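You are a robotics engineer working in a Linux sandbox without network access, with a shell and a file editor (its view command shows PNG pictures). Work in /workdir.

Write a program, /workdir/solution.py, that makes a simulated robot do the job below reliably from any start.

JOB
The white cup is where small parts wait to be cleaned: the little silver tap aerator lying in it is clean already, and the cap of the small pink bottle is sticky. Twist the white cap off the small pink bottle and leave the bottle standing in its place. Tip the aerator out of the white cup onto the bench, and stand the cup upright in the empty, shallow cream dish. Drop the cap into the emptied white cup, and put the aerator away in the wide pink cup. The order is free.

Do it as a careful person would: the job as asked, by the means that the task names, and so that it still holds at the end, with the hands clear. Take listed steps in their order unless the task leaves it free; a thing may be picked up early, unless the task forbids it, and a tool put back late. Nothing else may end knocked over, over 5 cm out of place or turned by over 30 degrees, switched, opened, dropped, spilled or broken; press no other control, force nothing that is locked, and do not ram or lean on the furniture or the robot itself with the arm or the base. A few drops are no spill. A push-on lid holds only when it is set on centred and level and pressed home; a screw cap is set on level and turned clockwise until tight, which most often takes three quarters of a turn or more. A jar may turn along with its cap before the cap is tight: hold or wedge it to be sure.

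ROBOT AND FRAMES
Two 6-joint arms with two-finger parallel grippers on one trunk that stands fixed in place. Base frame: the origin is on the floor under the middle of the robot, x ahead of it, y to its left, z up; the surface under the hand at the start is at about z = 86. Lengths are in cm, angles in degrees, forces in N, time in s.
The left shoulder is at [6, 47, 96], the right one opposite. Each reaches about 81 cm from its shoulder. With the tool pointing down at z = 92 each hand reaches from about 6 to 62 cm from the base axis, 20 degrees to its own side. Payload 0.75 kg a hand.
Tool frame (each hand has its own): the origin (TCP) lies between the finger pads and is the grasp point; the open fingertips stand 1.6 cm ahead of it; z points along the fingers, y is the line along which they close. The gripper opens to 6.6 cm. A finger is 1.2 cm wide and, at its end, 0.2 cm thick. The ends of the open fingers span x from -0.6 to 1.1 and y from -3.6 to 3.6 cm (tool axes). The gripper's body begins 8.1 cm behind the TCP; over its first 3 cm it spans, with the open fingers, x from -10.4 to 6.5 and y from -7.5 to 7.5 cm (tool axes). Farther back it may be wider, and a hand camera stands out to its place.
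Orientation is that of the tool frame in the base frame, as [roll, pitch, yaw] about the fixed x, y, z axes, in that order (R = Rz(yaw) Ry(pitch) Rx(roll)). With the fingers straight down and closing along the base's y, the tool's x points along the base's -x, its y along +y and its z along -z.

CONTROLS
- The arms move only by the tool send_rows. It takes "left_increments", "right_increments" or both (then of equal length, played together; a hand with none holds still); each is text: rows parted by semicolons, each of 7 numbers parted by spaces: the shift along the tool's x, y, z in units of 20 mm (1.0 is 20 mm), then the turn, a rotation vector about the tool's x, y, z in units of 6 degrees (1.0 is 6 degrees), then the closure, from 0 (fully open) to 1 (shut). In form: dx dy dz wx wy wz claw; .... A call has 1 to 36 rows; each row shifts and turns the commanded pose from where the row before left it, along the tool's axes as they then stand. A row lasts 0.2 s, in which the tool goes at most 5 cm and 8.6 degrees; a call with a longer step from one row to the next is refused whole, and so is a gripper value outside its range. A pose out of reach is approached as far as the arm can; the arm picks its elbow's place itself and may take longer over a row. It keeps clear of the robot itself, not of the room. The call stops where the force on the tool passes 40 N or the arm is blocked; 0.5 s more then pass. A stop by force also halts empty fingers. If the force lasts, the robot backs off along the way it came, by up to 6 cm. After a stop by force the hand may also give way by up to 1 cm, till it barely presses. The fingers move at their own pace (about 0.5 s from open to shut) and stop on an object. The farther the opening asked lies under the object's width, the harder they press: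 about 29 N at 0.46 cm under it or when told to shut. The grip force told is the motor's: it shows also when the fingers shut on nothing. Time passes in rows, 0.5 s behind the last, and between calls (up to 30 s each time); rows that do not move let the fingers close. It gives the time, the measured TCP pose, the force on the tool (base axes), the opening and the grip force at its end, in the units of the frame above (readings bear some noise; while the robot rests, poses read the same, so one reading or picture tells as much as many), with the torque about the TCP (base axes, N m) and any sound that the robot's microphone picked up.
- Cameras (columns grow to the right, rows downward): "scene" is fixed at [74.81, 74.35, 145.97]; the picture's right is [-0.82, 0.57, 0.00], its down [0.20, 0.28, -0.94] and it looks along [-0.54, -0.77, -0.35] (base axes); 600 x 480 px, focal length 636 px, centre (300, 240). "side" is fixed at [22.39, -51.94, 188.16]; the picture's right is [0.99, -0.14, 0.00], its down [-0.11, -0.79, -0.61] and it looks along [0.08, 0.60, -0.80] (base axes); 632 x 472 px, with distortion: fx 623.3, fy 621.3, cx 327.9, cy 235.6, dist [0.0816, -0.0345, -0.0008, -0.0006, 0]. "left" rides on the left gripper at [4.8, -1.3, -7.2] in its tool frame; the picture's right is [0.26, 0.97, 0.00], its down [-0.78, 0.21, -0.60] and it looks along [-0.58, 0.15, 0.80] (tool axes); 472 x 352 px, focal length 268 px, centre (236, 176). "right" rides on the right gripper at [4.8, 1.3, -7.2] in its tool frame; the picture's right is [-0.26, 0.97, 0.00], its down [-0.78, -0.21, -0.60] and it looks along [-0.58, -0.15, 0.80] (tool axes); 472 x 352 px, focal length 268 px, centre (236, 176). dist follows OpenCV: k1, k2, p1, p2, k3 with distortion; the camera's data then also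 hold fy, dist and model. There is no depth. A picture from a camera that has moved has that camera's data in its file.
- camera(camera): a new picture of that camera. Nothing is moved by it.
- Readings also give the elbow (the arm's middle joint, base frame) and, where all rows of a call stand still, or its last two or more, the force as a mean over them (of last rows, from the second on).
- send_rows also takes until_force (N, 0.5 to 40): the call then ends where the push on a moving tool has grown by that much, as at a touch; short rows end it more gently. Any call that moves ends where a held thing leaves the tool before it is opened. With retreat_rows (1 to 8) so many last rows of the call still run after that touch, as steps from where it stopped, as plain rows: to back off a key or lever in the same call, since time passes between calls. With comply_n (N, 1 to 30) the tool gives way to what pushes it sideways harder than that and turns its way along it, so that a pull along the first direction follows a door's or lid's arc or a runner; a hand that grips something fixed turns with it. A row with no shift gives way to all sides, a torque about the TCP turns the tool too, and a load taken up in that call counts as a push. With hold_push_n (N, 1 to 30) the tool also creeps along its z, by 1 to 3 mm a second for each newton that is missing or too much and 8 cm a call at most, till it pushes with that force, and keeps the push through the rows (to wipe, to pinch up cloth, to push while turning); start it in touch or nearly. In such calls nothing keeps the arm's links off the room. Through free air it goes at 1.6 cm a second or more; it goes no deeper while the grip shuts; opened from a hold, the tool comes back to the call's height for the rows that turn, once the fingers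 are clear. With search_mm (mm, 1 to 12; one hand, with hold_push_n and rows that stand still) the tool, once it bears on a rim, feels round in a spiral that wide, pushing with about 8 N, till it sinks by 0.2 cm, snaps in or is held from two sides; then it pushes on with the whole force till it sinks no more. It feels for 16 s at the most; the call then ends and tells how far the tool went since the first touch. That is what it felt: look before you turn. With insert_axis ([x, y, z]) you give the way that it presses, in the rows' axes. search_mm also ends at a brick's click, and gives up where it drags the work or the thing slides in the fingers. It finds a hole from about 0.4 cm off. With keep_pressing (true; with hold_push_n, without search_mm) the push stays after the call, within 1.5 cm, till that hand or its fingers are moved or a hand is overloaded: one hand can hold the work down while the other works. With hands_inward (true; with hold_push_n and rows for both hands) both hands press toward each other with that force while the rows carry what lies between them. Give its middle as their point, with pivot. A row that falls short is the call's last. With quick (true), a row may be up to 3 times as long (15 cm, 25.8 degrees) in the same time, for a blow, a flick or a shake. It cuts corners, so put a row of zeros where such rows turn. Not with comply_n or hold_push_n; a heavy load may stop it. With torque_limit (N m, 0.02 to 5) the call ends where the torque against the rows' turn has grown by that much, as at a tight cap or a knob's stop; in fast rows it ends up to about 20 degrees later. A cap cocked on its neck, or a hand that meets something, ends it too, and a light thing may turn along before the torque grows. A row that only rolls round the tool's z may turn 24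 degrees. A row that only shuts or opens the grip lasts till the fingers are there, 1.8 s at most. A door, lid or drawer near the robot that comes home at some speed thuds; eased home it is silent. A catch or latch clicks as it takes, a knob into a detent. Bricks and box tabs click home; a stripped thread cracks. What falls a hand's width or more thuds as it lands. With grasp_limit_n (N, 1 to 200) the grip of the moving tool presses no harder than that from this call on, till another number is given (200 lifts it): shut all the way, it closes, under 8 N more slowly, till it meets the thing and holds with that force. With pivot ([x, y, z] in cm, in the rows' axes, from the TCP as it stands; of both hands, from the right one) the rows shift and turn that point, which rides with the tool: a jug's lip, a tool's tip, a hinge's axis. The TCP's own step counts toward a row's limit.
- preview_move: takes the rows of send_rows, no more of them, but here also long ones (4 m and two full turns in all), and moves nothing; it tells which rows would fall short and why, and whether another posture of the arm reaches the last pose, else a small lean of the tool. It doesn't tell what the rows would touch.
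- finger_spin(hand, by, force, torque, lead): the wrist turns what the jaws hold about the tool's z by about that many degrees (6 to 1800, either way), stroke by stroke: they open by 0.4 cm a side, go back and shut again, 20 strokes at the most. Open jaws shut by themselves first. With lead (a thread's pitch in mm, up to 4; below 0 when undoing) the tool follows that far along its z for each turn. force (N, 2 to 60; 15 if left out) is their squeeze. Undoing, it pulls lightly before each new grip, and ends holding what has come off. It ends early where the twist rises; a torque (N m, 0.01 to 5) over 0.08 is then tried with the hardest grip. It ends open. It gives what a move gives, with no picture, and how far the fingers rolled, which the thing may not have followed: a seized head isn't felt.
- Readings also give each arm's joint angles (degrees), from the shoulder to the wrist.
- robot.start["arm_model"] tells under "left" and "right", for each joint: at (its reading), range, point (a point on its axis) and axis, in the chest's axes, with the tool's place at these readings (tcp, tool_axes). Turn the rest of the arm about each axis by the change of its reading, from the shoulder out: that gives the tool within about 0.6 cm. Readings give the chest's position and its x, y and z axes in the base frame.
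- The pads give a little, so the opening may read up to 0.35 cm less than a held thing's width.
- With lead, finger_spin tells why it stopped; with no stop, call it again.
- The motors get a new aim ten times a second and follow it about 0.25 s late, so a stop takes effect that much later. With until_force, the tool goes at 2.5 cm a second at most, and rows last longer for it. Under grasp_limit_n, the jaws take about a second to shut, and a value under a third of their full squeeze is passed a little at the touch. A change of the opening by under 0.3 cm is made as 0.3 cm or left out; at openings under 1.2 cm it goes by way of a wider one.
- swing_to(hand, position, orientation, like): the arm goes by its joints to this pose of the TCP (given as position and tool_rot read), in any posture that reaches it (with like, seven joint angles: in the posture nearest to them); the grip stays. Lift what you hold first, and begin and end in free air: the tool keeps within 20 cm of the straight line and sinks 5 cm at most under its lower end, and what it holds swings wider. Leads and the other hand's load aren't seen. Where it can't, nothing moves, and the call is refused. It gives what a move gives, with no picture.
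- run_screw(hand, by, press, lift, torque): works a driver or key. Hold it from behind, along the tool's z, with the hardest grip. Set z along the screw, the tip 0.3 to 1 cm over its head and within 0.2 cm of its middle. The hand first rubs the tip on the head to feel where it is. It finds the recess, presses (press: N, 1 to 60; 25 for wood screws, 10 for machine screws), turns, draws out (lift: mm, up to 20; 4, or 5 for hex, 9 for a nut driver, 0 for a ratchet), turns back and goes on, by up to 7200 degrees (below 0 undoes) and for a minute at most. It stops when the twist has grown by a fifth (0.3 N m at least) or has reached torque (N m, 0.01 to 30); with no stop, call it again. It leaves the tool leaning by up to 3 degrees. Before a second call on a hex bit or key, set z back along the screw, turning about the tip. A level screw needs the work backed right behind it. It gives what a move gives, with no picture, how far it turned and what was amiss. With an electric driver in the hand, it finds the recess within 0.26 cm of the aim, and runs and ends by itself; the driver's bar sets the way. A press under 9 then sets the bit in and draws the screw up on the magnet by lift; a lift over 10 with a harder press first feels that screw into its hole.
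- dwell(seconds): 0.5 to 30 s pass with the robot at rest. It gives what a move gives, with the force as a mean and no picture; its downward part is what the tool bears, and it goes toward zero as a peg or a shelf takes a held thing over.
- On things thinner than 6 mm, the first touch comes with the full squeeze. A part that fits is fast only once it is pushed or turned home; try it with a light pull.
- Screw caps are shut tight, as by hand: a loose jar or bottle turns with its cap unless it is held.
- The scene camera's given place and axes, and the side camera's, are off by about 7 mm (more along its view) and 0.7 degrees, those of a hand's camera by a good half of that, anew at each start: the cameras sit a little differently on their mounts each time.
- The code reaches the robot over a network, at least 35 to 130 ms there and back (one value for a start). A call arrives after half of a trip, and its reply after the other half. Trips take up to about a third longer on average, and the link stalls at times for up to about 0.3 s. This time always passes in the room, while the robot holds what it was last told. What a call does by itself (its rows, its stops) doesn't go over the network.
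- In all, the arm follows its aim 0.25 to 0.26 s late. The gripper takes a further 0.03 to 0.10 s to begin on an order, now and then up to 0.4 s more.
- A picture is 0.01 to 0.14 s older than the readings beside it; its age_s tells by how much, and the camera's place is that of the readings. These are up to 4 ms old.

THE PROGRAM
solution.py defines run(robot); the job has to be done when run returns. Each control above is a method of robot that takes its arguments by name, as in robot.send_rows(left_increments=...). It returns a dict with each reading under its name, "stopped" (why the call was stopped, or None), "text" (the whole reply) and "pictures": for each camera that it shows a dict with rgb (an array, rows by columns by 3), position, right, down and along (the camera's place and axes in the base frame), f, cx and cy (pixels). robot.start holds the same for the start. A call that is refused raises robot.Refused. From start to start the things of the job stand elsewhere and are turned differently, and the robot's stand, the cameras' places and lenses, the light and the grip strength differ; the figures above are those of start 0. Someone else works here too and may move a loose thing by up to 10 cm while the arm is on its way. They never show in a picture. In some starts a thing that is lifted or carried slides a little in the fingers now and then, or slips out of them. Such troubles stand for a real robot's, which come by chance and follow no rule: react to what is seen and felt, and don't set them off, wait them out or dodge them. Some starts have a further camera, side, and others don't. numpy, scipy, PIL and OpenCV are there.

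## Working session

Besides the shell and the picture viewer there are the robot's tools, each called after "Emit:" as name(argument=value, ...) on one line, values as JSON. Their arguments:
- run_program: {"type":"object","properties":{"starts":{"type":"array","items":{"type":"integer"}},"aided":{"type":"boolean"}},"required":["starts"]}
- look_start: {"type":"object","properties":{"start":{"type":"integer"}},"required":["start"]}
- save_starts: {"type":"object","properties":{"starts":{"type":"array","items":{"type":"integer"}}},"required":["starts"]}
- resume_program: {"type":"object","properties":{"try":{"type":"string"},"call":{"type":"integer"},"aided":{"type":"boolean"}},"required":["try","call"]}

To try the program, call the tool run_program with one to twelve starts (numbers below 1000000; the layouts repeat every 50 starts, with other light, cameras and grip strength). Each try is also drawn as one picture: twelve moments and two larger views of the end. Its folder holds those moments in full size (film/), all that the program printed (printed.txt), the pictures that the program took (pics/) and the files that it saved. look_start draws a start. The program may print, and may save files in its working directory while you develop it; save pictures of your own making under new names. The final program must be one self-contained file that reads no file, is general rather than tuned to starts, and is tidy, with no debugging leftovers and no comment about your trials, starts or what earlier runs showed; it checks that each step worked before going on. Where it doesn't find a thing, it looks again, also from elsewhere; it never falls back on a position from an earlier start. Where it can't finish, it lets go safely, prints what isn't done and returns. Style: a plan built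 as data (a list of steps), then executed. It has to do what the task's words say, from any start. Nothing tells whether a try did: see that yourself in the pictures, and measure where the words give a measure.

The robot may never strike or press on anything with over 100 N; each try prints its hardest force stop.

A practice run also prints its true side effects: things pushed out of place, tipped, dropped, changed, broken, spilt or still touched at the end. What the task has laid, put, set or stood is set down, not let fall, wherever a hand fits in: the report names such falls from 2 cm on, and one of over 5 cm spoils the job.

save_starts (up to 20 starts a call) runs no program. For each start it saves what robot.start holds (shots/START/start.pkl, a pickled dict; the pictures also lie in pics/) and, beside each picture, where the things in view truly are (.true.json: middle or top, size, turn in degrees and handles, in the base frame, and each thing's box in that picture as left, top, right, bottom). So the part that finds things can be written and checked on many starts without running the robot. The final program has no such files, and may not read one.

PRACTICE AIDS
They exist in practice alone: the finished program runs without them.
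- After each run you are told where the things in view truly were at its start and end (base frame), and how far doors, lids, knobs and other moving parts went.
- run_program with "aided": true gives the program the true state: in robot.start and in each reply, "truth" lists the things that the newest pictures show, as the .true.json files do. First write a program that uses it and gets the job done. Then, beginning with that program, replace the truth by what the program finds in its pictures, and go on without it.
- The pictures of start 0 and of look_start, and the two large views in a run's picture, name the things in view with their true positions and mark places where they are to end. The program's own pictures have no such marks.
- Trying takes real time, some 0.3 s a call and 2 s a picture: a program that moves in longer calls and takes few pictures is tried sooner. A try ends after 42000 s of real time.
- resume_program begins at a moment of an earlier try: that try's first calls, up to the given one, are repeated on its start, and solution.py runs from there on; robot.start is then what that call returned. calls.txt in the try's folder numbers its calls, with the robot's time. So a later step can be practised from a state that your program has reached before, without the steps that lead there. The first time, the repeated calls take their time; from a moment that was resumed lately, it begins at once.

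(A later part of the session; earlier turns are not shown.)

```bash
cd /workdir/dev/src; cat i_job.py; cat ../wrap.py
```

```text
# ----------------------------------------------------------------------------- the work

PAD = np.array([0.3, 0.0, 0.3])        # where the fingers take the cup, in the tool frame
TIP = np.array([0.4, 0.0, 1.6])        # the middle between the fingertips
LEANS = (0, 15, -15, 30, -30, 42)      # of a hand that works from above, about the line it closes along
PITCH = 0.3                            # by which a cap rises in a turn
TRIES, ROUNDS = 4, 3                   # at one step, and through the whole plan
SLACK = 0.55                           # by which the fingers open inside a cup

# Where a small round thing may roll to when it leaves a cup's lip along x.
RUN_OUT = np.concatenate([np.linspace(0.25, 1, 4)[:, None] * far * spin(2, side * angle)[:, 0]
                          for angle, far in ((8, 14), (28, 13), (52, 10), (90, 7)) for side in (1, -1)])


def from_above(heading, lean):
    return facing(heading, 90 - lean)


def backed_off(pose, back, up):
    """The pose drawn back along its heading and raised."""
    return Pose(pose.p + spin(2, bearing(pose.R[:, 2])) @ [-back, 0, up], pose.R)


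class Job:
    def __init__(self, robot):
        self.robot = Link(robot)
        self.left, self.right = self.arms = [Arm(self.robot, name) for name in ("left", "right")]
        self.emptied = False

    def survey(self):
        self.scout = Scout(self.robot, self.arms)
        self.bench, self.things = self.scout.bench, self.scout.things

    # --- what the steps have in common

    def set_out(self, arm, options, what, focus=None, radius=0, **how):
        """Take a hand to the start of its best move; the other one, if free, goes to watch."""
        helper = self.bench.other(arm)
        free = helper.gap == OPEN
        move, way = self.bench.plan(arm, options, what, partner=helper.home if free else None, **how)
        coming = np.concatenate([move.path[::2], move.path[-1:], way[::2]])
        if free and (focus is None or not self.scout.watch(helper, focus, radius, coming)):
            self.bench.park(helper)
        arm.travel(way)
        return move

    def approach(self, arm, kind, options, what, **how):
        """Set out for a move at a thing and see that it is still there.  Returns the move's poses."""
        for _ in range(4):
            planned = self.things[kind]
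            top = kind.middle(planned) + kind.height / 2 * UP
            move = self.set_out(arm, options(planned), what, top, 0.8 * kind.radius, **how)
            arm.settle()
            found = self.scout.find(kind)
            shift = kind.middle(found) - kind.middle(planned)
            ready = np.abs(arm.aim - move.path[0]).max() < 1
            if ready and norm(shift) < 0.7 and abs(found.R[:, 2] @ planned.R[:, 2]) > 0.9:
                return Pose(move.poses.p + shift, move.poses.R)
        raise Trouble(f"the {kind.name} keeps moving")

    def grasp(self, arm, kind, force):
        """Shut the fingers on a thing, and check by their opening that it is between them."""
        width = arm.set_gap(0, grasp_limit_n=force)
        if not kind.least_width < width < 2 * kind.radius + 0.15:
            raise Trouble(f"the {arm.name} hand missed the {kind.name}")

    def take(self, arm, kind, force):
        self.grasp(arm, kind, force)
        arm.held, arm.grip = kind, joined(reverse(arm.pose), self.things.pop(kind))

    def let_go(self, arm, gap):
        self.things[arm.held] = joined(arm.pose, arm.grip)
        arm.held = None
        arm.set_gap(gap)

    # --- the white cup

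    def take_cup(self):
        arm = self.right

        def options(cup):
            for heading, (dip, height, cost) in itertools.product(HEADINGS, [(22, 4.3, 0), (28, 4.2, 0.7), (35, 4, 2)]):
                grip = holding(cup.p + height * UP, facing(heading, dip), PAD)
                yield line([backed_off(grip, 5.5, 1.2), grip]), True, cost

        arm.trace(self.approach(arm, WHITE_CUP, options, "take the white cup", near=[WHITE_CUP]))
        arm.settle()
        self.take(arm, WHITE_CUP, 14)
        arm.straight(raised(arm.target, 2))

    def tipping(self, dip, sense):
        """Poses, heading along x, that roll the held cup over with its lip low above the origin."""
        grip = self.right.grip
        rolls = np.linspace(0, 165, 56)
        R = facing(0, np.interp(rolls, [0, 60], [np.degrees(np.arcsin(-grip.R[2, 2])), dip]), sense * rolls)
        tilt = np.degrees(np.arccos(np.clip((R @ grip.R)[:, 2, 2], -1, 1)))
        rims = [circle(radius, height) for radius, height in zip(WHITE_CUP.radii, WHITE_CUP.heights)]
        cup = carried(grip, np.concatenate(rims)) @ inverse(R)
        balls = hand_balls(self.right.width)
        hand = (balls[:, :3] @ inverse(R))[..., 2] - balls[:, 3]
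        height = np.maximum(0.4 - cup[..., 2].min(1), 0.45 - hand.min(1)) + 1.5 * ramp(tilt, 95, 70)
        sliding = np.argmin(np.abs(tilt - 108))
        lip = cup[sliding, cup[sliding, :, 2].argmin()]
        return Pose(height[:, None] * UP - lip * [1, 1, 0], R), sliding, height[sliding] + lip[2]

    def tip_out(self):
        arm = self.right
        if arm.held is not WHITE_CUP:
            self.take_cup()
        spots = lattice(np.arange(24, 56, 2.5), np.arange(-44, 20, 2.5), [BENCH])
        free = self.bench.free_around(spots)
        inland = spots[:, 0] - self.bench.edge
        worth = np.minimum(free, 8) / 2 + np.minimum(inland, 14) / 4 - norm(spots - arm.pose.p) / 40
        best = [k for k in np.argsort(-worth) if free[k] > 3.5][:30]
        rolls = [self.tipping(dip, sense) for dip in (31, 36) for sense in (1, -1)]

        def options():
            for k, heading, (poses, sliding, drop) in itertools.product(best, HEADINGS[::2], rolls):
                poses = joined(Pose(spots[k], spin(2, heading)), poses)
                run_out = spots[k] + RUN_OUT @ spin(2, bearing((poses.R[sliding] @ arm.grip.R)[:, 2])).T
                brink = max(self.bench.edge + 5 - run_out[:, 0].min(), 0)
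                yield poses, True, 3 * drop + brink - worth[k] - np.minimum(self.bench.free_around(run_out), 4).mean()

        move = self.set_out(arm, options(), "tip the white cup")
        slow = np.argmax((move.poses.R @ arm.grip.R)[:, 2, 2] < np.cos(np.radians(95)))
        arm.run(move.path[:slow], 4)
        arm.settle()
        arm.rest(1.5)
        arm.run(move.path[slow:], 1)
        arm.rest(1.5)
        cup = joined(arm.target, arm.grip)
        out = unit(cup.R[:, 2] * [1, 1, 0])
        self.things[AERATOR] = Pose((cup.p + 10 * out) * [1, 1, 0] + BENCH * UP, np.eye(3))
        away = 3.5 * UP - 2 * out
        arm.straight(Pose(arm.target.p + away, arm.target.R), 1.5)
        arm.trace(Pose(move.poses.p[::-1] + away, move.poses.R[::-1]), 8)

    def is_tipped_out(self):
        if not self.emptied and AERATOR in self.things:
            self.scout.watch(self.left, self.things[AERATOR].p, 7)
            self.scout.find(AERATOR, 16)
            self.emptied = True
        return self.emptied

    def stand_cup(self):
        arm = self.right
        if arm.held is not WHITE_CUP:
            self.take_cup()

        def options(dish):
            for heading in HEADINGS:
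                place = joined(Pose(dish.p + FLOOR * UP, spin(2, heading)), reverse(arm.grip))
                yield line([raised(place, 3.5), place]), True, 0

        arm.trace(self.approach(arm, DISH, options, "stand the white cup in the dish", near=[DISH]), 2.5)
        arm.settle()
        arm.straight(raised(arm.target, -0.35), 1)
        self.let_go(arm, OPEN)
        self.things[WHITE_CUP] = Pose(self.things[WHITE_CUP].p * [1, 1, 0] + (BENCH + FLOOR) * UP, np.eye(3))
        arm.straight(backed_off(arm.target, 5, 2))

    def stands_in_dish(self):
        if WHITE_CUP not in self.things:
            return False
        cup = self.scout.find(WHITE_CUP)
        return DISH.covers(self.scout.find(DISH), cup.p + circle(WHITE_CUP.radii[0], 0)).all()

    # --- small things

    def pinches(self, kind, pose):
        """Ways to come down on a small thing, which lies on a face or on its side."""
        middle, axis = kind.middle(pose), pose.R[:, 2]
        flat = abs(axis[2]) > 0.7
        height = kind.height / 2 if flat else kind.radius
        for heading, lean in itertools.product(HEADINGS if flat else bearing(axis) + np.arange(4) * 90, LEANS):
            R = from_above(heading, lean)
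            depth = (height - 0.4 - 0.5 * np.sin(np.radians(abs(lean)))) / -R[2, 2]
            grip = holding(middle, R, TIP - [0, 0, depth])
            yield line([moved(grip, [0, 0, -5]), grip]), False, abs(lean) / 20 + (not flat) * abs(R[:, 0] @ axis)

    def pick_up(self, arm, kind):
        gap = 2 * kind.radius + 1.8
        poses = self.approach(arm, kind, lambda pose: self.pinches(kind, pose), f"pick up the {kind.name}",
                              near=[kind], gap=gap)
        arm.set_gap(gap)
        arm.trace(pick(poses, slice(-1)))
        arm.settle()
        arm.trace(pick(poses, slice(-1, None)), 2)
        self.take(arm, kind, 15)
        arm.straight(raised(arm.target, 3))

    def dips(self, arm, kind, cup, pose):
        """Ways to reach into a cup with a small thing, each as deep as the fingers fit."""
        finger = hand_balls((arm.width if arm.held else 2 * kind.radius) + SLACK)[:2 * len(FINGER), :3]
        points = np.concatenate([finger, carried(arm.grip, kind.surface()) if arm.held else [TIP + 0.3 * UP]])
        rim, depths = pose.p + cup.height * UP, np.arange(-3.5, cup.height, 0.2)
        for lean in LEANS:
            R = from_above(0, lean)
            inside = (points - TIP + depths[:, None, None] * UP) @ R.T + cup.height * UP
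            depth = depths[np.argmax(cup.distance(inside).min(1) < 0.3) - 1]
            for heading in HEADINGS:
                R = from_above(heading, lean)
                yield (line([holding(rim, R, TIP - [0, 0, d]) for d in (-3.5, depth)]), False,
                       abs(lean) / 20 + depth * R[2, 2] / 2)

    def put_in(self, arm, cup):
        kind = arm.held
        poses = self.approach(arm, cup, lambda pose: self.dips(arm, kind, cup, pose), f"reach into the {cup.name}",
                              near=[cup])
        arm.trace(poses, 3)
        arm.settle()
        width = arm.width
        self.let_go(arm, width + SLACK)
        arm.rest(1)
        arm.set_gap(width - 0.1)
        arm.trace(pick(poses, slice(None, None, -1)))
        arm.set_gap(OPEN)

    def lies_in(self, kind, cup):
        if any(arm.held is kind for arm in self.arms):
            return False
        self.things.setdefault(kind, self.scout.find(cup))
        if self.scout.look_into(cup, kind) < 0.36:
            return False
        del self.things[kind]
        return True

    def set_down(self, arm):
        """Set what a hand holds on the bench, if it can be, where both hands reach it."""
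        kind = arm.held
        load = joined(arm.target, arm.grip)
        middle = kind.middle(load)
        height = kind.height / 2 if abs(load.R[2, 2]) > 0.7 else kind.radius
        spots = lattice(np.arange(22, 46, 1.5), np.arange(-30, 30.1, 1.5), [BENCH])
        free = self.bench.free_around(spots) - kind.radius
        far = np.max([norm(spots - one.shoulder) for one in self.arms], 0)
        worth = np.minimum(free, 5) + 5 * np.minimum(free - 1, 0) - np.maximum(far - 54, 0) / 3

        def options():
            for k, heading in itertools.product(np.argsort(-worth)[:12], HEADINGS):
                turn = spin(2, heading)
                place = Pose(spots[k] + (height + 0.05) * UP + turn @ (arm.target.p - middle), turn @ arm.target.R)
                yield line([raised(place, 4), place]), not kind.small, -worth[k]

        move = self.set_out(arm, options(), f"set down the {kind.name}")
        arm.run(move.path[:-1], 4)
        arm.settle()
        arm.run(move.path[-1:], 2)
        self.let_go(arm, min(arm.width + 1, OPEN))
        self.withdraw(arm)

    def bring(self, kind, cup):
        """Get a small thing into a cup, by way of the bench if the other hand does that better."""
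        def best(arm, options, **how):
            return self.bench.rank(arm, options, partner=self.bench.other(arm).home, **how)[:1]

        def depth(arm):
            moves = best(arm, self.dips(arm, kind, cup, self.things[cup]), near=[cup])
            return max((-carried(move.poses, TIP[None])[-1, 0, 2] for move in moves), default=-np.inf)

        arm = next((arm for arm in self.arms if arm.held is kind), None)
        better = max(self.arms, key=lambda one: depth(one) + 0.7 * (one is arm))
        if arm is None:
            can = best(better, self.pinches(kind, self.scout.find(kind, 16)), near=[kind], gap=4.2)
            arm = better if can else self.bench.other(better)
            self.pick_up(arm, kind)
        if arm is not better:
            self.set_down(arm)
            self.pick_up(better, kind)
        self.put_in(better, cup)

    # --- the bottle

    def hold_bottle(self):
        def options(bottle):
            for heading, (dip, cost) in itertools.product(range(-90, 41, 5), [(12, 0), (16, 1.5)]):
                grip = holding(bottle.p + 4.8 * UP, facing(heading, dip), [0.35, 0, 0.7])
                yield line([backed_off(grip, 3.5, 1.5), grip]), True, cost + abs(heading + 35) / 40

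        self.left.trace(self.approach(self.left, BOTTLE, options, "hold the bottle", near=[BOTTLE], plenty=1.4))
        self.left.settle()
        self.grasp(self.left, BOTTLE, 28)
        self.left.straight(raised(self.left.target, -0.45), 2)
        self.left.relax()

    def strokes(self, bottle):
        """Ways to come down on the cap and turn it anticlockwise."""
        for sweep, lean, heading in itertools.product((90, 70, 50, 35), (0, 10, -10, 20, -20, 30, -30), HEADINGS):
            turned = np.arange(0, sweep + 1, 5)
            grip = bottle.p + (7.9 + PITCH * turned[:, None] / 360) * UP
            turn = holding(grip, from_above(heading + turned, lean), TIP - [0, 0, 0.5])
            yield chained(line([raised(pick(turn, 0), 3.5), pick(turn, 0)]), turn), False, abs(lean) / 25 - sweep / 60

    def comes_loose(self):
        """Pull lightly on the cap; tells whether it follows without the bottle."""
        arm = self.right
        apart = arm.pose.p[2] - self.left.pose.p[2]
        arm.straight(raised(arm.target, 1.2), 2)
        arm.rest()
        return arm.pose.p[2] - self.left.pose.p[2] - apart > 0.55 and arm.width > CAP.radius

    def uncap(self):
        arm = self.right
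        self.bench.park(arm)
        self.hold_bottle()
        expected = raised(self.things[BOTTLE], BOTTLE.height - CAP.height)
        move = self.set_out(arm, self.strokes(self.things[BOTTLE]), "turn the cap",
                            near=[BOTTLE], gap=3.2, least=0.5, plenty=0.8)
        arm.settle()
        cap, match = fit(self.scout.shots(expected.p), CAP, [expected], 0.75)
        if match < 0.15:
            raise Trouble("the cap is not where the bottle was taken")
        poses = Pose(move.poses.p + cap.p - expected.p, move.poses.R)
        lowest = poses.p[:, 2].argmin()
        down, stroke = pick(poses, slice(lowest + 1)), pick(poses, slice(lowest, None))
        sweep = norm(rotvec(stroke.R[0].T @ stroke.R[-1]))
        arm.set_gap(3.4)
        arm.trace(down)
        for turned in np.arange(0, 1100, sweep):
            stroke = raised(stroke, PITCH * sweep / 360 * (0 < turned < 400))
            arm.trace(pick(stroke, slice(1)))
            arm.settle()
            self.grasp(arm, CAP, 28)
            arm.trace(stroke, 5)
            grip = joined(reverse(arm.pose), raised(cap, PITCH * min(turned + sweep, 400) / 360))
            if turned + sweep > 160 and self.comes_loose():
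                break
            arm.straight(pick(stroke, -1), 2)
            arm.set_gap(3.2)
            arm.trace(pick(stroke, slice(None, None, -1)), 8)
        else:
            raise Trouble("the cap does not come off")
        arm.held, arm.grip = CAP, grip
        arm.straight(raised(arm.target, 3))
        self.left.straight(raised(self.left.target, 0.3), 2)
        self.left.set_gap(OPEN)
        self.withdraw(self.left)

    def is_uncapped(self):
        """Whether the bottle stands with its pink neck showing."""
        neck = self.scout.find(BOTTLE).p + np.concatenate([circle(0.5, z, 8) for z in (7.2, 7.6)])
        pink, seen = np.sum([look_up(view, "pink", neck) for view in self.scout.views], (0, 2))
        return pink > 0.4 * seen

    # --- working through the plan

    def withdraw(self, arm):
        """Draw an empty hand back from where it has worked, and open it."""
        start = arm.target
        options = [(line([start, raised(moved(start, [0, 0, -back]), up)]), arm.is_flipped(arm.aim), -back / 10)
                   for back, up in ((5, 0), (5, 1.5), (3, 3), (2, 0), (0, 4))]
        for move in self.bench.rank(arm, options, least=-9)[:1]:
            arm.run(move.path, 4)
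        arm.set_gap(OPEN)

    def recover(self):
        """Note what the hands have lost, and get the empty ones out of the way."""
        for arm in self.arms[::-1]:
            if arm.held and arm.set_gap(0) < arm.held.least_width:
                below = arm.held.middle(joined(arm.pose, arm.grip)) * [1, 1, 0] + BENCH * UP
                self.things[arm.held], arm.held = Pose(below, np.eye(3)), None
            if not arm.held and np.abs(arm.aim - arm.home).max() > 1:
                if arm.gap < OPEN:
                    arm.set_gap(min(arm.width + SLACK, OPEN))
                self.withdraw(arm)
        self.bench.park(*(arm for arm in self.arms if not arm.held))

    def manage(self, action, *arguments):
        """An action's result, or None after a trouble, from which the hands have then recovered."""
        try:
            return action(self, *arguments)
        except Trouble:
            for _ in range(TRIES):
                with contextlib.suppress(Trouble):
                    self.recover()
                    break
        return None

    def attempt(self, step):
        for _ in range(TRIES):
            self.manage(step.action, *step.things)
            if self.manage(step.check, *step.things):
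                return True
        self.let_go_of_all()
        return False

    def let_go_of_all(self):
        for arm in TRIES * self.arms:
            if arm.held:
                self.manage(Job.set_down, arm)

    def work(self, plan):
        """Take the steps in turn, and again those that don't hold in the end.  Returns the ones left undone."""
        undone = list(plan)
        for _ in range(ROUNDS):
            for step in list(undone):
                if all(other.name not in step.needs for other in undone) and self.attempt(step):
                    undone.remove(step)
            self.let_go_of_all()
            undone = [step for step in plan if step in undone or not self.manage(step.check, *step.things)]
            if not undone:
                break
        self.manage(Job.recover)
        return undone


Step = namedtuple("Step", "name task action check things needs")

PLAN = [
    Step("empty", "tip the aerator out of the white cup", Job.tip_out, Job.is_tipped_out, (), ()),
    Step("stand", "stand the white cup in the dish", Job.stand_cup, Job.stands_in_dish, (), ("empty",)),
    Step("store", "put the aerator in the pink cup", Job.bring, Job.lies_in, (AERATOR, PINK_CUP), ("empty",)),
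    Step("uncap", "twist the cap off the bottle", Job.uncap, Job.is_uncapped, (), ()),
    Step("soak", "drop the cap into the white cup", Job.bring, Job.lies_in, (CAP, WHITE_CUP), ("empty", "uncap")),
]


def run(robot):
    job = Job(robot)
    try:
        job.survey()
        undone = job.work(PLAN)
    except Trouble as trouble:
        print(f"Stopped: {trouble}.")
        undone = PLAN
    for step in undone:
        print(f"Not done: {step.task}.")


# ---- development wrapper
import pickle as _pk, sys as _sys, time as _time, traceback as _tb, functools as _ft
np.set_printoptions(precision=2, suppress=True, linewidth=200, legacy='1.25')
_REPLAY = globals().get('_REPLAY')
_TRUE = {}
_NAMES = {'white cup': 'rinsing cup', 'pink cup': 'mixing cup', 'bottle': 'mini rose water bottle', 'dish': 'trinket dish',
          'cap': 'mini rose water bottle cap', 'aerator': 'tap aerator'}
def _true(kind): return _TRUE.get(_NAMES[kind.name])
def _tell(kind):
    t = _true(kind)
    return t and '%s yaw %s tilt %s @%d' % (t['centre'], t['yaw'], t['tilt'], t['call'])
class _Proxy:
    def __init__(s, robot):
        s._r = robot; s.start = robot.start; s.Refused = robot.Refused; s.calls = []; s.old = []
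        if _REPLAY:
            s.start, old = _pk.load(open('/workdir/runs/%s/calls.pkl' % _REPLAY[0], 'rb')); s.old = old[:_REPLAY[1]]
        for t in s.start.get('truth', []): _TRUE[t['name']] = dict(t, call=0)
    def __getattr__(s, name):
        f = getattr(s._r, name)
        def call(**kw):
            k = len(s.calls)
            if k < len(s.old):
                assert s.old[k][0] == name, ('replay diverged', k, s.old[k][0], name)
                r = s.old[k][2]
            else:
                try: r = f(**kw)
                except s.Refused as e: r = {'refused': str(e)}
            r = dict(r); r['truth'] = [t for t in r.get('truth', []) if t['name'] in _NAMES.values()]
            s.calls.append((name, kw, r))
            for t in r['truth']: _TRUE[t['name']] = dict(t, call=k + 1)
            if r.get('stopped') or r.get('sound') or 'refused' in r: print('!!', name, r.get('stopped'), r.get('sound'), r.get('refused'), '|', r.get('text', '')[:200].replace(chr(10), ' '))
            if 'refused' in r: raise s.Refused(r['refused'])
            return r
        return call
class _Tee:
    def __init__(s, proxy): s.f = open('out.txt', 'w'); s.p = proxy; s.new = True
    def write(s, t):
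        if s.new and t.strip(): s.f.write('[%d] ' % len(s.p.calls))
        s.f.write(t); s.f.flush(); s.new = t.endswith('\n')
    def flush(s): pass
def _trace(cls, name, after=None, before=None):
    f = getattr(cls, name, None)
    if f is None: return
    @_ft.wraps(f)
    def g(*a, **k):
        if before: print(before(*a, **k))
        r = f(*a, **k)
        if after:
            t = after(r, *a, **k)
            if t: print(t)
        return r
    setattr(cls, name, g)
def _err(kind, pose):
    t = _true(kind)
    return t and '%s tilt %s @%d' % (kind.middle(pose) - t['centre'], t['tilt'], t['call'])
for _n in ('take_cup', 'tip_out', 'stand_cup', 'set_down', 'uncap', 'hold_bottle', 'recover'):
    _trace(Job, _n, before=lambda *a, _n=_n, **k: '== ' + _n)
_trace(Job, 'pick_up', before=lambda j, arm, kind: '== pick_up %s %s' % (arm.name, kind.name))
_trace(Job, 'put_in', before=lambda j, arm, cup: '== put_in %s %s' % (arm.name, cup.name))
_trace(Job, 'grasp', lambda r, j, arm, kind, force: ' grasp %s %s miss %s' % (arm.width, arm.reading[arm.name + '_grasp_force'], arm.pose.p - arm.target.p))
_trace(Job, 'let_go', before=lambda j, arm, gap: ' let go %s at %s w %s' % (arm.held.name, arm.held.middle(joined(arm.pose, arm.grip)), arm.width))
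_trace(Bench, 'plan', lambda r, b, arm, o, what, **k: ' plan %s: %s room %.1f q %s at %s' % (arm.name, what, r[0].room, r[0].path[-1].round(), r[0].poses.p[-1].round(1)))
_trace(Scout, 'locate', lambda r, s, kind, views, *a, **k: '  locate %s %d views %s %s err %s' % (kind.name, len(views), r[0].p, np.round(r[1:], 2), _err(kind, r[0])))
for _n in ('is_tipped_out', 'stands_in_dish', 'lies_in', 'is_uncapped'):
    _trace(Job, _n, lambda r, *a, _n=_n: '-- %s %s %s' % (_n, [k.name for k in a[1:2]], r))
_trace(Job, 'comes_loose', lambda r, j: '  loose %s %s cap %s bottle %s' % (r, j.right.width, _tell(CAP), _tell(BOTTLE)))
_trace(Scout, 'look_into', lambda r, s, cup, kind: '  look_into %s %.2f' % (cup.name, r))
PLAN[:] = [s._replace(action=getattr(Job, s.action.__name__), check=getattr(Job, s.check.__name__)) for s in PLAN]
_init = Trouble.__init__
def _shout(s, *a): _init(s, *a); print('TROUBLE', *a)
Trouble.__init__ = _shout
_inner = run
def run(robot):
    p = _Proxy(robot); old = _sys.stdout; _sys.stdout = _Tee(p); t0 = _time.time()
    try:
        _inner(p)
    except Exception:
        print(_tb.format_exc())
    finally:
        print('END', *['%s %s;' % (k.name, _tell(k)) for k in (WHITE_CUP, CAP, AERATOR)])
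        print('real', round(_time.time()-t0), 'cpu', round(_time.process_time()))
        _sys.stdout = old
        _pk.dump((p.start, p.calls), open('calls.pkl', 'wb'))
        old.write(''.join(l[:120] for l in open('out.txt').readlines()[-1:]))
```

Emit:
run_program(starts=[8,9,10,11,12,13,14,15,16,17,18,19], aided=true)

```text
start 8: the program ran to its end; ended at 616 s after 383 calls; force stops 0; side effects: none; picture: runs/012_start8/film.png
truly, at the start (base frame, cm): mini rose water bottle middle [40.0, -10.0, 90.0], turned -90.0 degrees; rinsing cup middle [33.6, -31.2, 89.5], turned -142.0 degrees; care bench front strip top [38.0, 2.0, 86.0], turned -90.0 degrees; trinket dish middle [53.1, -22.9, 86.8], turned -168.0 degrees; mini rose water bottle cap middle [40.0, -10.0, 93.7], turned -90.0 degrees; tap aerator middle [33.6, -31.2, 87.1], turned -142.0 degrees; mixing cup middle [44.8, 0.0, 89.0], turned 175.0 degrees; battery tester spring contact middle [35.1, -57.6, 89.0], slid to -0.0 (shut 0.0, open 0.3); battery tester middle [38.2, -60.0, 87.8], turned -90.0 degrees; battery tester test button middle [39.8, -63.0, 88.2], slid to -0.0 (shut 0.0, open 0.2); tablet crusher lever middle [58.0, -42.6, 94.8], turned to -70.0 degrees (shut -70.0, open 8.0); saline pod middle [58.2, 43.5, 86.9], turned -4.0 degrees; tablet crusher middle [58.0, -46.0, 87.6], turned 0.0 degrees; saline pod middle [58.2, 39.9, 86.9], turned -1.0 degrees; calcium tablet middle [56.0, -58.8, 86.7], turned -90.0 degrees; saline pod middle [58.2, 36.3, 86.9], turned -3.0 degrees
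truly, at the end (base frame, cm): mini rose water bottle middle [39.9, -10.0, 90.0], turned -90.0 degrees; rinsing cup middle [53.5, -22.5, 89.9], turned 139.0 degrees; care bench front strip top [38.0, 2.0, 86.0], turned -90.0 degrees; trinket dish middle [53.1, -22.9, 86.8], turned -168.0 degrees; tap aerator middle [45.6, -0.7, 87.1], turned -16.0 degrees; mixing cup middle [44.8, 0.0, 89.0], turned 175.0 degrees; battery tester spring contact middle [35.1, -57.6, 89.0], slid to -0.0 (shut 0.0, open 0.3); battery tester middle [38.2, -60.0, 87.8], turned -90.0 degrees; battery tester test button middle [39.8, -63.0, 88.2], slid to -0.0 (shut 0.0, open 0.2); tablet crusher lever middle [58.0, -42.6, 94.8], turned to -70.0 degrees (shut -70.0, open 8.0); saline pod middle [58.2, 43.5, 86.9], turned -4.0 degrees; tablet crusher middle [58.0, -46.0, 87.6], turned 0.0 degrees; saline pod middle [58.2, 39.9, 86.9], turned -1.0 degrees; calcium tablet middle [56.0, -58.8, 86.7], turned -90.0 degrees; saline pod middle [58.2, 36.3, 86.9], turned -3.0 degrees; rechargeable battery middle [56.0, -33.0, 86.7], turned -105.0 degrees
truly, parts that move: battery tester spring contact slides from 0 (shut) to 3 (open) mm: -0 at the start, -0 to -0 on the way, -0 at the end; battery tester test button slides from 0 (shut) to 2 (open) mm: -0 at the start, -0 to -0 on the way, -0 at the end; tablet crusher lever turns from -70 (shut) to 8 (open) degrees: -70 at the start, -70 to -70 on the way, -70 at the end; electric toothbrush button slides from 0 (shut) to 2 (open) mm: -0 at the start, -0 to -0 on the way, -0 at the end; roller heater switch turns from -7 (shut) to 7 (open) degrees: -7 at the start, -7 to -7 on the way, -7 at the end; cordless water flosser dial turns from 0 (shut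) to 120 (open) degrees: 0 at the start, 0 to 0 on the way, 0 at the end; battery charger switch turns from -7 (shut) to 7 (open) degrees: -7 at the start, -7 to -7 on the way, -7 at the end; batteries drawer slides from 0 (shut) to 370 (open) mm: 0 at the start, 0 to 0 on the way, 0 at the end
[383] real 1485 cpu 73

start 9: the program ran to its end; ended at 619 s after 390 calls; force stops 0; side effects: none; picture: runs/012_start9/film.png
truly, at the start (base frame, cm): mini rose water bottle middle [40.0, -10.0, 90.0], turned -90.0 degrees; rinsing cup middle [30.9, -17.7, 89.5], turned -23.0 degrees; care bench front strip top [38.0, 2.0, 86.0], turned -90.0 degrees; trinket dish middle [52.7, -20.6, 86.8], turned 1.0 degrees; mini rose water bottle cap middle [40.0, -10.0, 93.7], turned -90.0 degrees; tap aerator middle [30.9, -17.7, 87.1], turned -23.0 degrees; mixing cup middle [46.4, 7.1, 89.0], turned 92.0 degrees; battery tester spring contact middle [35.1, -57.6, 89.0], slid to -0.0 (shut 0.0, open 0.3); battery tester middle [38.2, -60.0, 87.8], turned -90.0 degrees; battery tester test button middle [39.8, -63.0, 88.2], slid to -0.0 (shut 0.0, open 0.2); tablet crusher lever middle [58.0, -42.6, 94.8], turned to -70.0 degrees (shut -70.0, open 8.0); saline pod middle [58.2, 43.5, 86.9], turned -4.0 degrees; tablet crusher middle [58.0, -46.0, 87.6], turned 0.0 degrees; calcium tablet middle [56.0, -58.8, 86.7], turned -90.0 degrees; saline pod middle [58.2, 39.9, 86.9], turned -1.0 degrees; rechargeable battery middle [56.0, -33.0, 86.7], turned -105.0 degrees
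truly, at the end (base frame, cm): mini rose water bottle middle [39.6, -10.3, 90.0], turned -90.0 degrees; rinsing cup middle [53.0, -20.7, 89.9], turned -13.0 degrees; care bench front strip top [38.0, 2.0, 86.0], turned -90.0 degrees; trinket dish middle [52.7, -20.6, 86.8], turned 1.0 degrees; mini rose water bottle cap middle [54.1, -20.7, 87.5], turned 79.0 degrees; tap aerator middle [46.9, 6.0, 87.1], turned -25.0 degrees; mixing cup middle [46.5, 7.2, 89.0], turned 92.0 degrees; battery tester spring contact middle [35.1, -57.6, 89.0], slid to -0.0 (shut 0.0, open 0.3); battery tester middle [38.2, -60.0, 87.8], turned -90.0 degrees; battery tester test button middle [39.8, -63.0, 88.2], slid to -0.0 (shut 0.0, open 0.2); tablet crusher lever middle [58.0, -42.6, 94.8], turned to -70.0 degrees (shut -70.0, open 8.0); tablet crusher middle [58.0, -46.0, 87.6], turned 0.0 degrees; saline pod middle [58.2, 43.5, 86.9], turned -4.0 degrees; calcium tablet middle [56.0, -58.8, 86.7], turned -90.0 degrees; saline pod middle [58.2, 39.9, 86.9], turned -1.0 degrees; rechargeable battery middle [56.0, -33.0, 86.7], turned -105.0 degrees
truly, parts that move: battery tester spring contact slides from 0 (shut) to 3 (open) mm: -0 at the start, -0 to -0 on the way, -0 at the end; battery tester test button slides from 0 (shut) to 2 (open) mm: -0 at the start, -0 to -0 on the way, -0 at the end; tablet crusher lever turns from -70 (shut) to 8 (open) degrees: -70 at the start, -70 to -70 on the way, -70 at the end; electric toothbrush button slides from 0 (shut) to 2 (open) mm: -0 at the start, -0 to -0 on the way, -0 at the end; roller heater switch turns from -7 (shut) to 7 (open) degrees: -7 at the start, -7 to -7 on the way, -7 at the end; cordless water flosser dial turns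 from 0 (shut) to 120 (open) degrees: 0 at the start, 0 to 0 on the way, 0 at the end; battery charger switch turns from -7 (shut) to 7 (open) degrees: -7 at the start, -7 to -7 on the way, -7 at the end; batteries drawer slides from 0 (shut) to 370 (open) mm: 0 at the start, 0 to 0 on the way, 0 at the end
[390] real 1537 cpu 82

start 10: the program ran to its end; ended at 766 s after 478 calls; force stops 4, the hardest at 40 N; side effects: none; picture: runs/012_start10/film.png
truly, at the start (base frame, cm): mini rose water bottle middle [40.0, -10.0, 90.0], turned -90.0 degrees; rinsing cup middle [40.3, -23.5, 89.5], turned 176.0 degrees; care bench front strip top [38.0, 2.0, 86.0], turned -90.0 degrees; trinket dish middle [62.4, -18.5, 86.8], turned 3.0 degrees; mini rose water bottle cap middle [40.0, -10.0, 93.7], turned -90.0 degrees; tap aerator middle [40.3, -23.5, 87.1], turned 176.0 degrees; mixing cup middle [37.7, 3.1, 89.0], turned -42.0 degrees; battery tester spring contact middle [35.1, -57.6, 89.0], slid to -0.0 (shut 0.0, open 0.3); battery tester middle [38.2, -60.0, 87.8], turned -90.0 degrees; battery tester test button middle [39.8, -63.0, 88.2], slid to -0.0 (shut 0.0, open 0.2); tablet crusher lever middle [58.0, -42.6, 94.8], turned to -70.0 degrees (shut -70.0, open 8.0); saline pod middle [58.2, 43.5, 86.9], turned -4.0 degrees; tablet crusher middle [58.0, -46.0, 87.6], turned 0.0 degrees; saline pod middle [58.2, 39.9, 86.9], turned -1.0 degrees; calcium tablet middle [56.0, -58.8, 86.7], turned -90.0 degrees; rechargeable battery middle [56.0, -33.0, 86.7], turned -105.0 degrees
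truly, at the end (base frame, cm): mini rose water bottle middle [40.0, -10.3, 90.0], turned -88.0 degrees; rinsing cup middle [62.3, -18.3, 89.9], turned 85.0 degrees; care bench front strip top [38.0, 2.0, 86.0], turned -90.0 degrees; trinket dish middle [62.4, -18.5, 86.8], turned 3.0 degrees; mini rose water bottle cap middle [63.2, -17.8, 87.5], turned -75.0 degrees; tap aerator middle [37.5, 3.1, 87.1], turned -102.0 degrees; mixing cup middle [37.6, 3.0, 89.0], turned -41.0 degrees; battery tester spring contact middle [35.1, -57.6, 89.0], slid to -0.0 (shut 0.0, open 0.3); battery tester middle [38.2, -60.0, 87.8], turned -90.0 degrees; battery tester test button middle [39.8, -63.0, 88.2], slid to -0.0 (shut 0.0, open 0.2); tablet crusher lever middle [58.0, -42.6, 94.8], turned to -70.0 degrees (shut -70.0, open 8.0); tablet crusher middle [58.0, -46.0, 87.6], turned 0.0 degrees; saline pod middle [58.2, 43.5, 86.9], turned -4.0 degrees; calcium tablet middle [56.0, -58.8, 86.7], turned -90.0 degrees; saline pod middle [58.2, 39.9, 86.9], turned -1.0 degrees; rechargeable battery middle [56.0, -33.0, 86.7], turned -105.0 degrees
truly, parts that move: battery tester spring contact slides from 0 (shut) to 3 (open) mm: -0 at the start, -0 to -0 on the way, -0 at the end; battery tester test button slides from 0 (shut) to 2 (open) mm: -0 at the start, -0 to -0 on the way, -0 at the end; tablet crusher lever turns from -70 (shut) to 8 (open) degrees: -70 at the start, -70 to -70 on the way, -70 at the end; electric toothbrush button slides from 0 (shut) to 2 (open) mm: -0 at the start, -0 to -0 on the way, -0 at the end; roller heater switch turns from -7 (shut) to 7 (open) degrees: -7 at the start, -7 to -7 on the way, -7 at the end; cordless water flosser dial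 turns from 0 (shut) to 120 (open) degrees: 0 at the start, 0 to 0 on the way, 0 at the end; battery charger switch turns from -7 (shut) to 7 (open) degrees: -7 at the start, -7 to -7 on the way, -7 at the end; batteries drawer slides from 0 (shut) to 370 (open) mm: 0 at the start, 0 to 0 on the way, 0 at the end
[478] real 1862 cpu 105

start 11: the program ran to its end; ended at 629 s after 406 calls; force stops 0; side effects: none; picture: runs/012_start11/film.png
truly, at the start (base frame, cm): mini rose water bottle middle [35.0, -5.0, 90.0], turned -90.0 degrees; rinsing cup middle [30.7, -16.6, 89.5], turned -115.0 degrees; care bench front strip top [33.0, 7.0, 86.0], turned -90.0 degrees; trinket dish middle [48.3, -14.9, 86.8], turned -93.0 degrees; mini rose water bottle cap middle [35.0, -5.0, 93.7], turned -90.0 degrees; mixing cup middle [36.1, 7.8, 89.0], turned 76.0 degrees; battery tester spring contact middle [30.1, -52.6, 89.0], slid to -0.0 (shut 0.0, open 0.3); battery tester middle [33.2, -55.0, 87.8], turned -90.0 degrees; battery tester test button middle [34.8, -58.0, 88.2], slid to -0.0 (shut 0.0, open 0.2); tablet crusher lever middle [53.0, -37.6, 94.8], turned to -70.0 degrees (shut -70.0, open 8.0); calcium tablet middle [51.0, -53.8, 86.7], turned -90.0 degrees; saline pod middle [53.2, 48.5, 86.9], turned -4.0 degrees; saline pod middle [53.2, 44.9, 86.9], turned -1.0 degrees; saline pod middle [53.2, 41.3, 86.9], turned -3.0 degrees; calcium tablet middle [51.0, -57.0, 86.7], turned -90.0 degrees; saline pod tray middle [53.0, 43.0, 86.9], turned -87.0 degrees
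truly, at the end (base frame, cm): mini rose water bottle middle [35.1, -5.0, 90.0], turned -91.0 degrees; rinsing cup middle [49.0, -14.3, 89.9], turned -114.0 degrees; care bench front strip top [33.0, 7.0, 86.0], turned -90.0 degrees; trinket dish middle [48.3, -14.9, 86.8], turned -93.0 degrees; tap aerator middle [36.4, 7.4, 87.5], turned 125.0 degrees; mixing cup middle [36.1, 7.8, 89.0], turned 76.0 degrees; battery tester spring contact middle [30.1, -52.6, 89.0], slid to -0.0 (shut 0.0, open 0.3); battery tester middle [33.2, -55.0, 87.8], turned -90.0 degrees; battery tester test button middle [34.8, -58.0, 88.2], slid to -0.0 (shut 0.0, open 0.2); tablet crusher lever middle [53.0, -37.6, 94.8], turned to -70.0 degrees (shut -70.0, open 8.0); calcium tablet middle [51.0, -53.8, 86.7], turned -90.0 degrees; saline pod middle [53.2, 48.5, 86.9], turned -4.0 degrees; saline pod middle [53.2, 44.9, 86.9], turned -1.0 degrees; calcium tablet middle [51.0, -57.0, 86.7], turned -90.0 degrees; saline pod middle [53.2, 41.3, 86.9], turned -3.0 degrees; saline pod tray middle [53.0, 43.0, 86.9], turned -87.0 degrees
truly, parts that move: battery tester spring contact slides from 0 (shut) to 3 (open) mm: -0 at the start, -0 to -0 on the way, -0 at the end; battery tester test button slides from 0 (shut) to 2 (open) mm: -0 at the start, -0 to -0 on the way, -0 at the end; tablet crusher lever turns from -70 (shut) to 8 (open) degrees: -70 at the start, -70 to -70 on the way, -70 at the end; electric toothbrush button slides from 0 (shut) to 2 (open) mm: -0 at the start, -0 to -0 on the way, -0 at the end; roller heater lid turns from 0 (shut) to 105 (open) degrees: -0 at the start, -0 to -0 on the way, -0 at the end; roller heater switch turns from -7 (shut) to 7 (open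) degrees: -7 at the start, -7 to -7 on the way, -7 at the end; cordless water flosser dial turns from 0 (shut) to 120 (open) degrees: 0 at the start, 0 to 0 on the way, 0 at the end; battery charger switch turns from -7 (shut) to 7 (open) degrees: -7 at the start, -7 to -7 on the way, -7 at the end
[406] real 1611 cpu 78

start 12: the program ran to its end; ended at 585 s after 394 calls; force stops 0; side effects: none; picture: runs/012_start12/film.png
truly, at the start (base frame, cm): mini rose water bottle middle [35.0, -5.0, 90.0], turned -90.0 degrees; rinsing cup middle [41.9, -25.1, 89.5], turned -34.0 degrees; care bench front strip top [33.0, 7.0, 86.0], turned -90.0 degrees; trinket dish middle [56.9, -17.0, 86.8], turned -89.0 degrees; mini rose water bottle cap middle [35.0, -5.0, 93.7], turned -90.0 degrees; tap aerator middle [41.9, -25.1, 87.1], turned -34.0 degrees; mixing cup middle [39.0, 18.9, 89.0], turned 170.0 degrees; battery tester spring contact middle [30.1, -52.6, 89.0], slid to -0.0 (shut 0.0, open 0.3); battery tester middle [33.2, -55.0, 87.8], turned -90.0 degrees; battery tester test button middle [34.8, -58.0, 88.2], slid to -0.0 (shut 0.0, open 0.2); tablet crusher lever middle [53.0, -37.6, 94.8], turned to -70.0 degrees (shut -70.0, open 8.0); calcium tablet middle [51.0, -53.8, 86.7], turned -90.0 degrees; saline pod middle [53.2, 48.5, 86.9], turned -4.0 degrees; saline pod middle [53.2, 44.9, 86.9], turned -1.0 degrees; saline pod middle [53.2, 41.3, 86.9], turned -3.0 degrees; calcium tablet middle [51.0, -57.0, 86.7], turned -90.0 degrees
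truly, at the end (base frame, cm): mini rose water bottle middle [34.9, -5.3, 90.0], turned -90.0 degrees; rinsing cup middle [57.1, -17.0, 89.9], turned -6.0 degrees; care bench front strip top [33.0, 7.0, 86.0], turned -90.0 degrees; trinket dish middle [56.9, -17.0, 86.8], turned -89.0 degrees; mini rose water bottle cap middle [57.6, -16.4, 87.5], turned 139.0 degrees; tap aerator middle [39.5, 17.4, 87.1], turned 157.0 degrees; mixing cup middle [39.0, 18.9, 89.0], turned 170.0 degrees; battery tester spring contact middle [30.1, -52.6, 89.0], slid to -0.0 (shut 0.0, open 0.3); battery tester middle [33.2, -55.0, 87.8], turned -90.0 degrees; battery tester test button middle [34.8, -58.0, 88.2], slid to -0.0 (shut 0.0, open 0.2); tablet crusher lever middle [53.0, -37.6, 94.8], turned to -70.0 degrees (shut -70.0, open 8.0); calcium tablet middle [51.0, -53.8, 86.7], turned -90.0 degrees; saline pod middle [53.2, 48.5, 86.9], turned -4.0 degrees; saline pod middle [53.2, 44.9, 86.9], turned -1.0 degrees; saline pod middle [53.2, 41.3, 86.9], turned -3.0 degrees; calcium tablet middle [51.0, -57.0, 86.7], turned -90.0 degrees
truly, parts that move: battery tester spring contact slides from 0 (shut) to 3 (open) mm: -0 at the start, -0 to -0 on the way, -0 at the end; battery tester test button slides from 0 (shut) to 2 (open) mm: -0 at the start, -0 to -0 on the way, -0 at the end; tablet crusher lever turns from -70 (shut) to 8 (open) degrees: -70 at the start, -70 to -70 on the way, -70 at the end; electric toothbrush button slides from 0 (shut) to 2 (open) mm: -0 at the start, -0 to -0 on the way, -0 at the end; roller heater lid turns from 0 (shut) to 105 (open) degrees: -0 at the start, -0 to -0 on the way, -0 at the end; roller heater switch turns from -7 (shut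) to 7 (open) degrees: -7 at the start, -7 to -7 on the way, -7 at the end; cordless water flosser dial turns from 0 (shut) to 120 (open) degrees: 0 at the start, 0 to 0 on the way, 0 at the end; battery charger switch turns from -7 (shut) to 7 (open) degrees: -7 at the start, -7 to -7 on the way, -7 at the end
[394] real 1521 cpu 74

start 13: the program ran to its end; ended at 643 s after 394 calls; force stops 0; side effects: none; picture: runs/012_start13/film.png
truly, at the start (base frame, cm): mini rose water bottle middle [40.0, -5.0, 90.0], turned -90.0 degrees; rinsing cup middle [34.3, -30.2, 89.5], turned 156.0 degrees; care bench front strip top [38.0, 7.0, 86.0], turned -90.0 degrees; trinket dish middle [60.0, -18.5, 86.8], turned 179.0 degrees; mini rose water bottle cap middle [40.0, -5.0, 93.7], turned -90.0 degrees; tap aerator middle [34.3, -30.2, 87.1], turned 156.0 degrees; mixing cup middle [37.1, 20.9, 89.0], turned 8.0 degrees; battery tester spring contact middle [35.1, -52.6, 89.0], slid to -0.0 (shut 0.0, open 0.3); battery tester middle [38.2, -55.0, 87.8], turned -90.0 degrees; battery tester test button middle [39.8, -58.0, 88.2], slid to -0.0 (shut 0.0, open 0.2); tablet crusher lever middle [58.0, -37.6, 94.8], turned to -70.0 degrees (shut -70.0, open 8.0); calcium tablet middle [56.0, -53.8, 86.7], turned -90.0 degrees; saline pod middle [58.2, 48.5, 86.9], turned -4.0 degrees; saline pod middle [58.2, 44.9, 86.9], turned -1.0 degrees; calcium tablet middle [56.0, -57.0, 86.7], turned -90.0 degrees; saline pod middle [58.2, 41.3, 86.9], turned -3.0 degrees
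truly, at the end (base frame, cm): mini rose water bottle middle [40.0, -5.0, 90.0], turned -90.0 degrees; rinsing cup middle [60.8, -18.2, 89.9], turned 64.0 degrees; care bench front strip top [38.0, 7.0, 86.0], turned -90.0 degrees; trinket dish middle [60.0, -18.5, 86.8], turned 179.0 degrees; mini rose water bottle cap middle [61.2, -18.2, 87.5], turned 103.0 degrees; tap aerator middle [37.2, 20.9, 87.1], turned 72.0 degrees; mixing cup middle [37.1, 20.9, 89.0], turned 8.0 degrees; battery tester middle [38.2, -55.0, 87.8], turned -90.0 degrees; battery tester test button middle [39.8, -58.0, 88.2], slid to -0.0 (shut 0.0, open 0.2); tablet crusher lever middle [58.0, -37.6, 94.8], turned to -70.0 degrees (shut -70.0, open 8.0); calcium tablet middle [56.0, -53.8, 86.7], turned -90.0 degrees; saline pod middle [58.2, 48.5, 86.9], turned -4.0 degrees; saline pod middle [58.2, 44.9, 86.9], turned -1.0 degrees; calcium tablet middle [56.0, -57.0, 86.7], turned -90.0 degrees; saline pod middle [58.2, 41.3, 86.9], turned -3.0 degrees; tablet dish middle [56.0, -57.0, 86.6], turned -90.0 degrees
truly, parts that move: battery tester spring contact slides from 0 (shut) to 3 (open) mm: -0 at the start, -0 to -0 on the way, -0 at the end; battery tester test button slides from 0 (shut) to 2 (open) mm: -0 at the start, -0 to -0 on the way, -0 at the end; tablet crusher lever turns from -70 (shut) to 8 (open) degrees: -70 at the start, -70 to -70 on the way, -70 at the end; electric toothbrush button slides from 0 (shut) to 2 (open) mm: -0 at the start, -0 to -0 on the way, -0 at the end; roller heater switch turns from -7 (shut) to 7 (open) degrees: -7 at the start, -7 to -7 on the way, -7 at the end; roller heater lid turns from 0 (shut) to 105 (open) degrees: -0 at the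 start, -0 to -0 on the way, -0 at the end; cordless water flosser dial turns from 0 (shut) to 120 (open) degrees: 0 at the start, 0 to 0 on the way, 0 at the end; batteries drawer slides from 0 (shut) to 370 (open) mm: 0 at the start, 0 to 0 on the way, 0 at the end
[394] real 1563 cpu 75

start 14: the program ran to its end; ended at 826 s after 530 calls; force stops 0; side effects: none; picture: runs/012_start14/film.png
truly, at the start (base frame, cm): mini rose water bottle middle [40.0, -10.0, 90.0], turned -90.0 degrees; rinsing cup middle [32.7, -16.0, 89.5], turned 134.0 degrees; care bench front strip top [38.0, 2.0, 86.0], turned -90.0 degrees; trinket dish middle [56.2, -21.4, 86.8], turned -84.0 degrees; mini rose water bottle cap middle [40.0, -10.0, 93.7], turned -90.0 degrees; tap aerator middle [32.7, -16.0, 87.1], turned 134.0 degrees; mixing cup middle [48.8, -1.0, 89.0], turned 0.0 degrees; battery tester spring contact middle [35.1, -57.6, 89.0], slid to -0.0 (shut 0.0, open 0.3); battery tester middle [38.2, -60.0, 87.8], turned -90.0 degrees; battery tester test button middle [39.8, -63.0, 88.2], slid to -0.0 (shut 0.0, open 0.2); tablet crusher lever middle [58.0, -42.6, 94.8], turned to -70.0 degrees (shut -70.0, open 8.0); saline pod middle [58.2, 43.5, 86.9], turned -4.0 degrees; tablet crusher middle [58.0, -46.0, 87.6], turned 0.0 degrees; saline pod middle [58.2, 39.9, 86.9], turned -1.0 degrees; calcium tablet middle [56.0, -58.8, 86.7], turned -90.0 degrees; saline pod middle [58.2, 36.3, 86.9], turned -3.0 degrees
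truly, at the end (base frame, cm): mini rose water bottle middle [39.8, -10.3, 90.0], turned -91.0 degrees; rinsing cup middle [56.3, -21.2, 89.9], turned 25.0 degrees; care bench front strip top [38.0, 2.0, 86.0], turned -90.0 degrees; trinket dish middle [56.2, -21.4, 86.8], turned -84.0 degrees; tap aerator middle [50.9, -0.7, 87.6], turned 28.0 degrees; mixing cup middle [49.2, -1.3, 89.0], turned -1.0 degrees; battery tester spring contact middle [35.1, -57.6, 89.0], slid to -0.0 (shut 0.0, open 0.3); battery tester middle [38.2, -60.0, 87.8], turned -90.0 degrees; battery tester test button middle [39.8, -63.0, 88.2], slid to -0.0 (shut 0.0, open 0.2); tablet crusher lever middle [58.0, -42.6, 94.8], turned to -70.0 degrees (shut -70.0, open 8.0); saline pod middle [58.2, 43.5, 86.9], turned -4.0 degrees; tablet crusher middle [58.0, -46.0, 87.6], turned 0.0 degrees; calcium tablet middle [56.0, -58.8, 86.7], turned -90.0 degrees; saline pod middle [58.2, 39.9, 86.9], turned -1.0 degrees; rechargeable battery middle [56.0, -33.0, 86.7], turned -105.0 degrees; saline pod middle [58.2, 36.3, 86.9], turned -3.0 degrees
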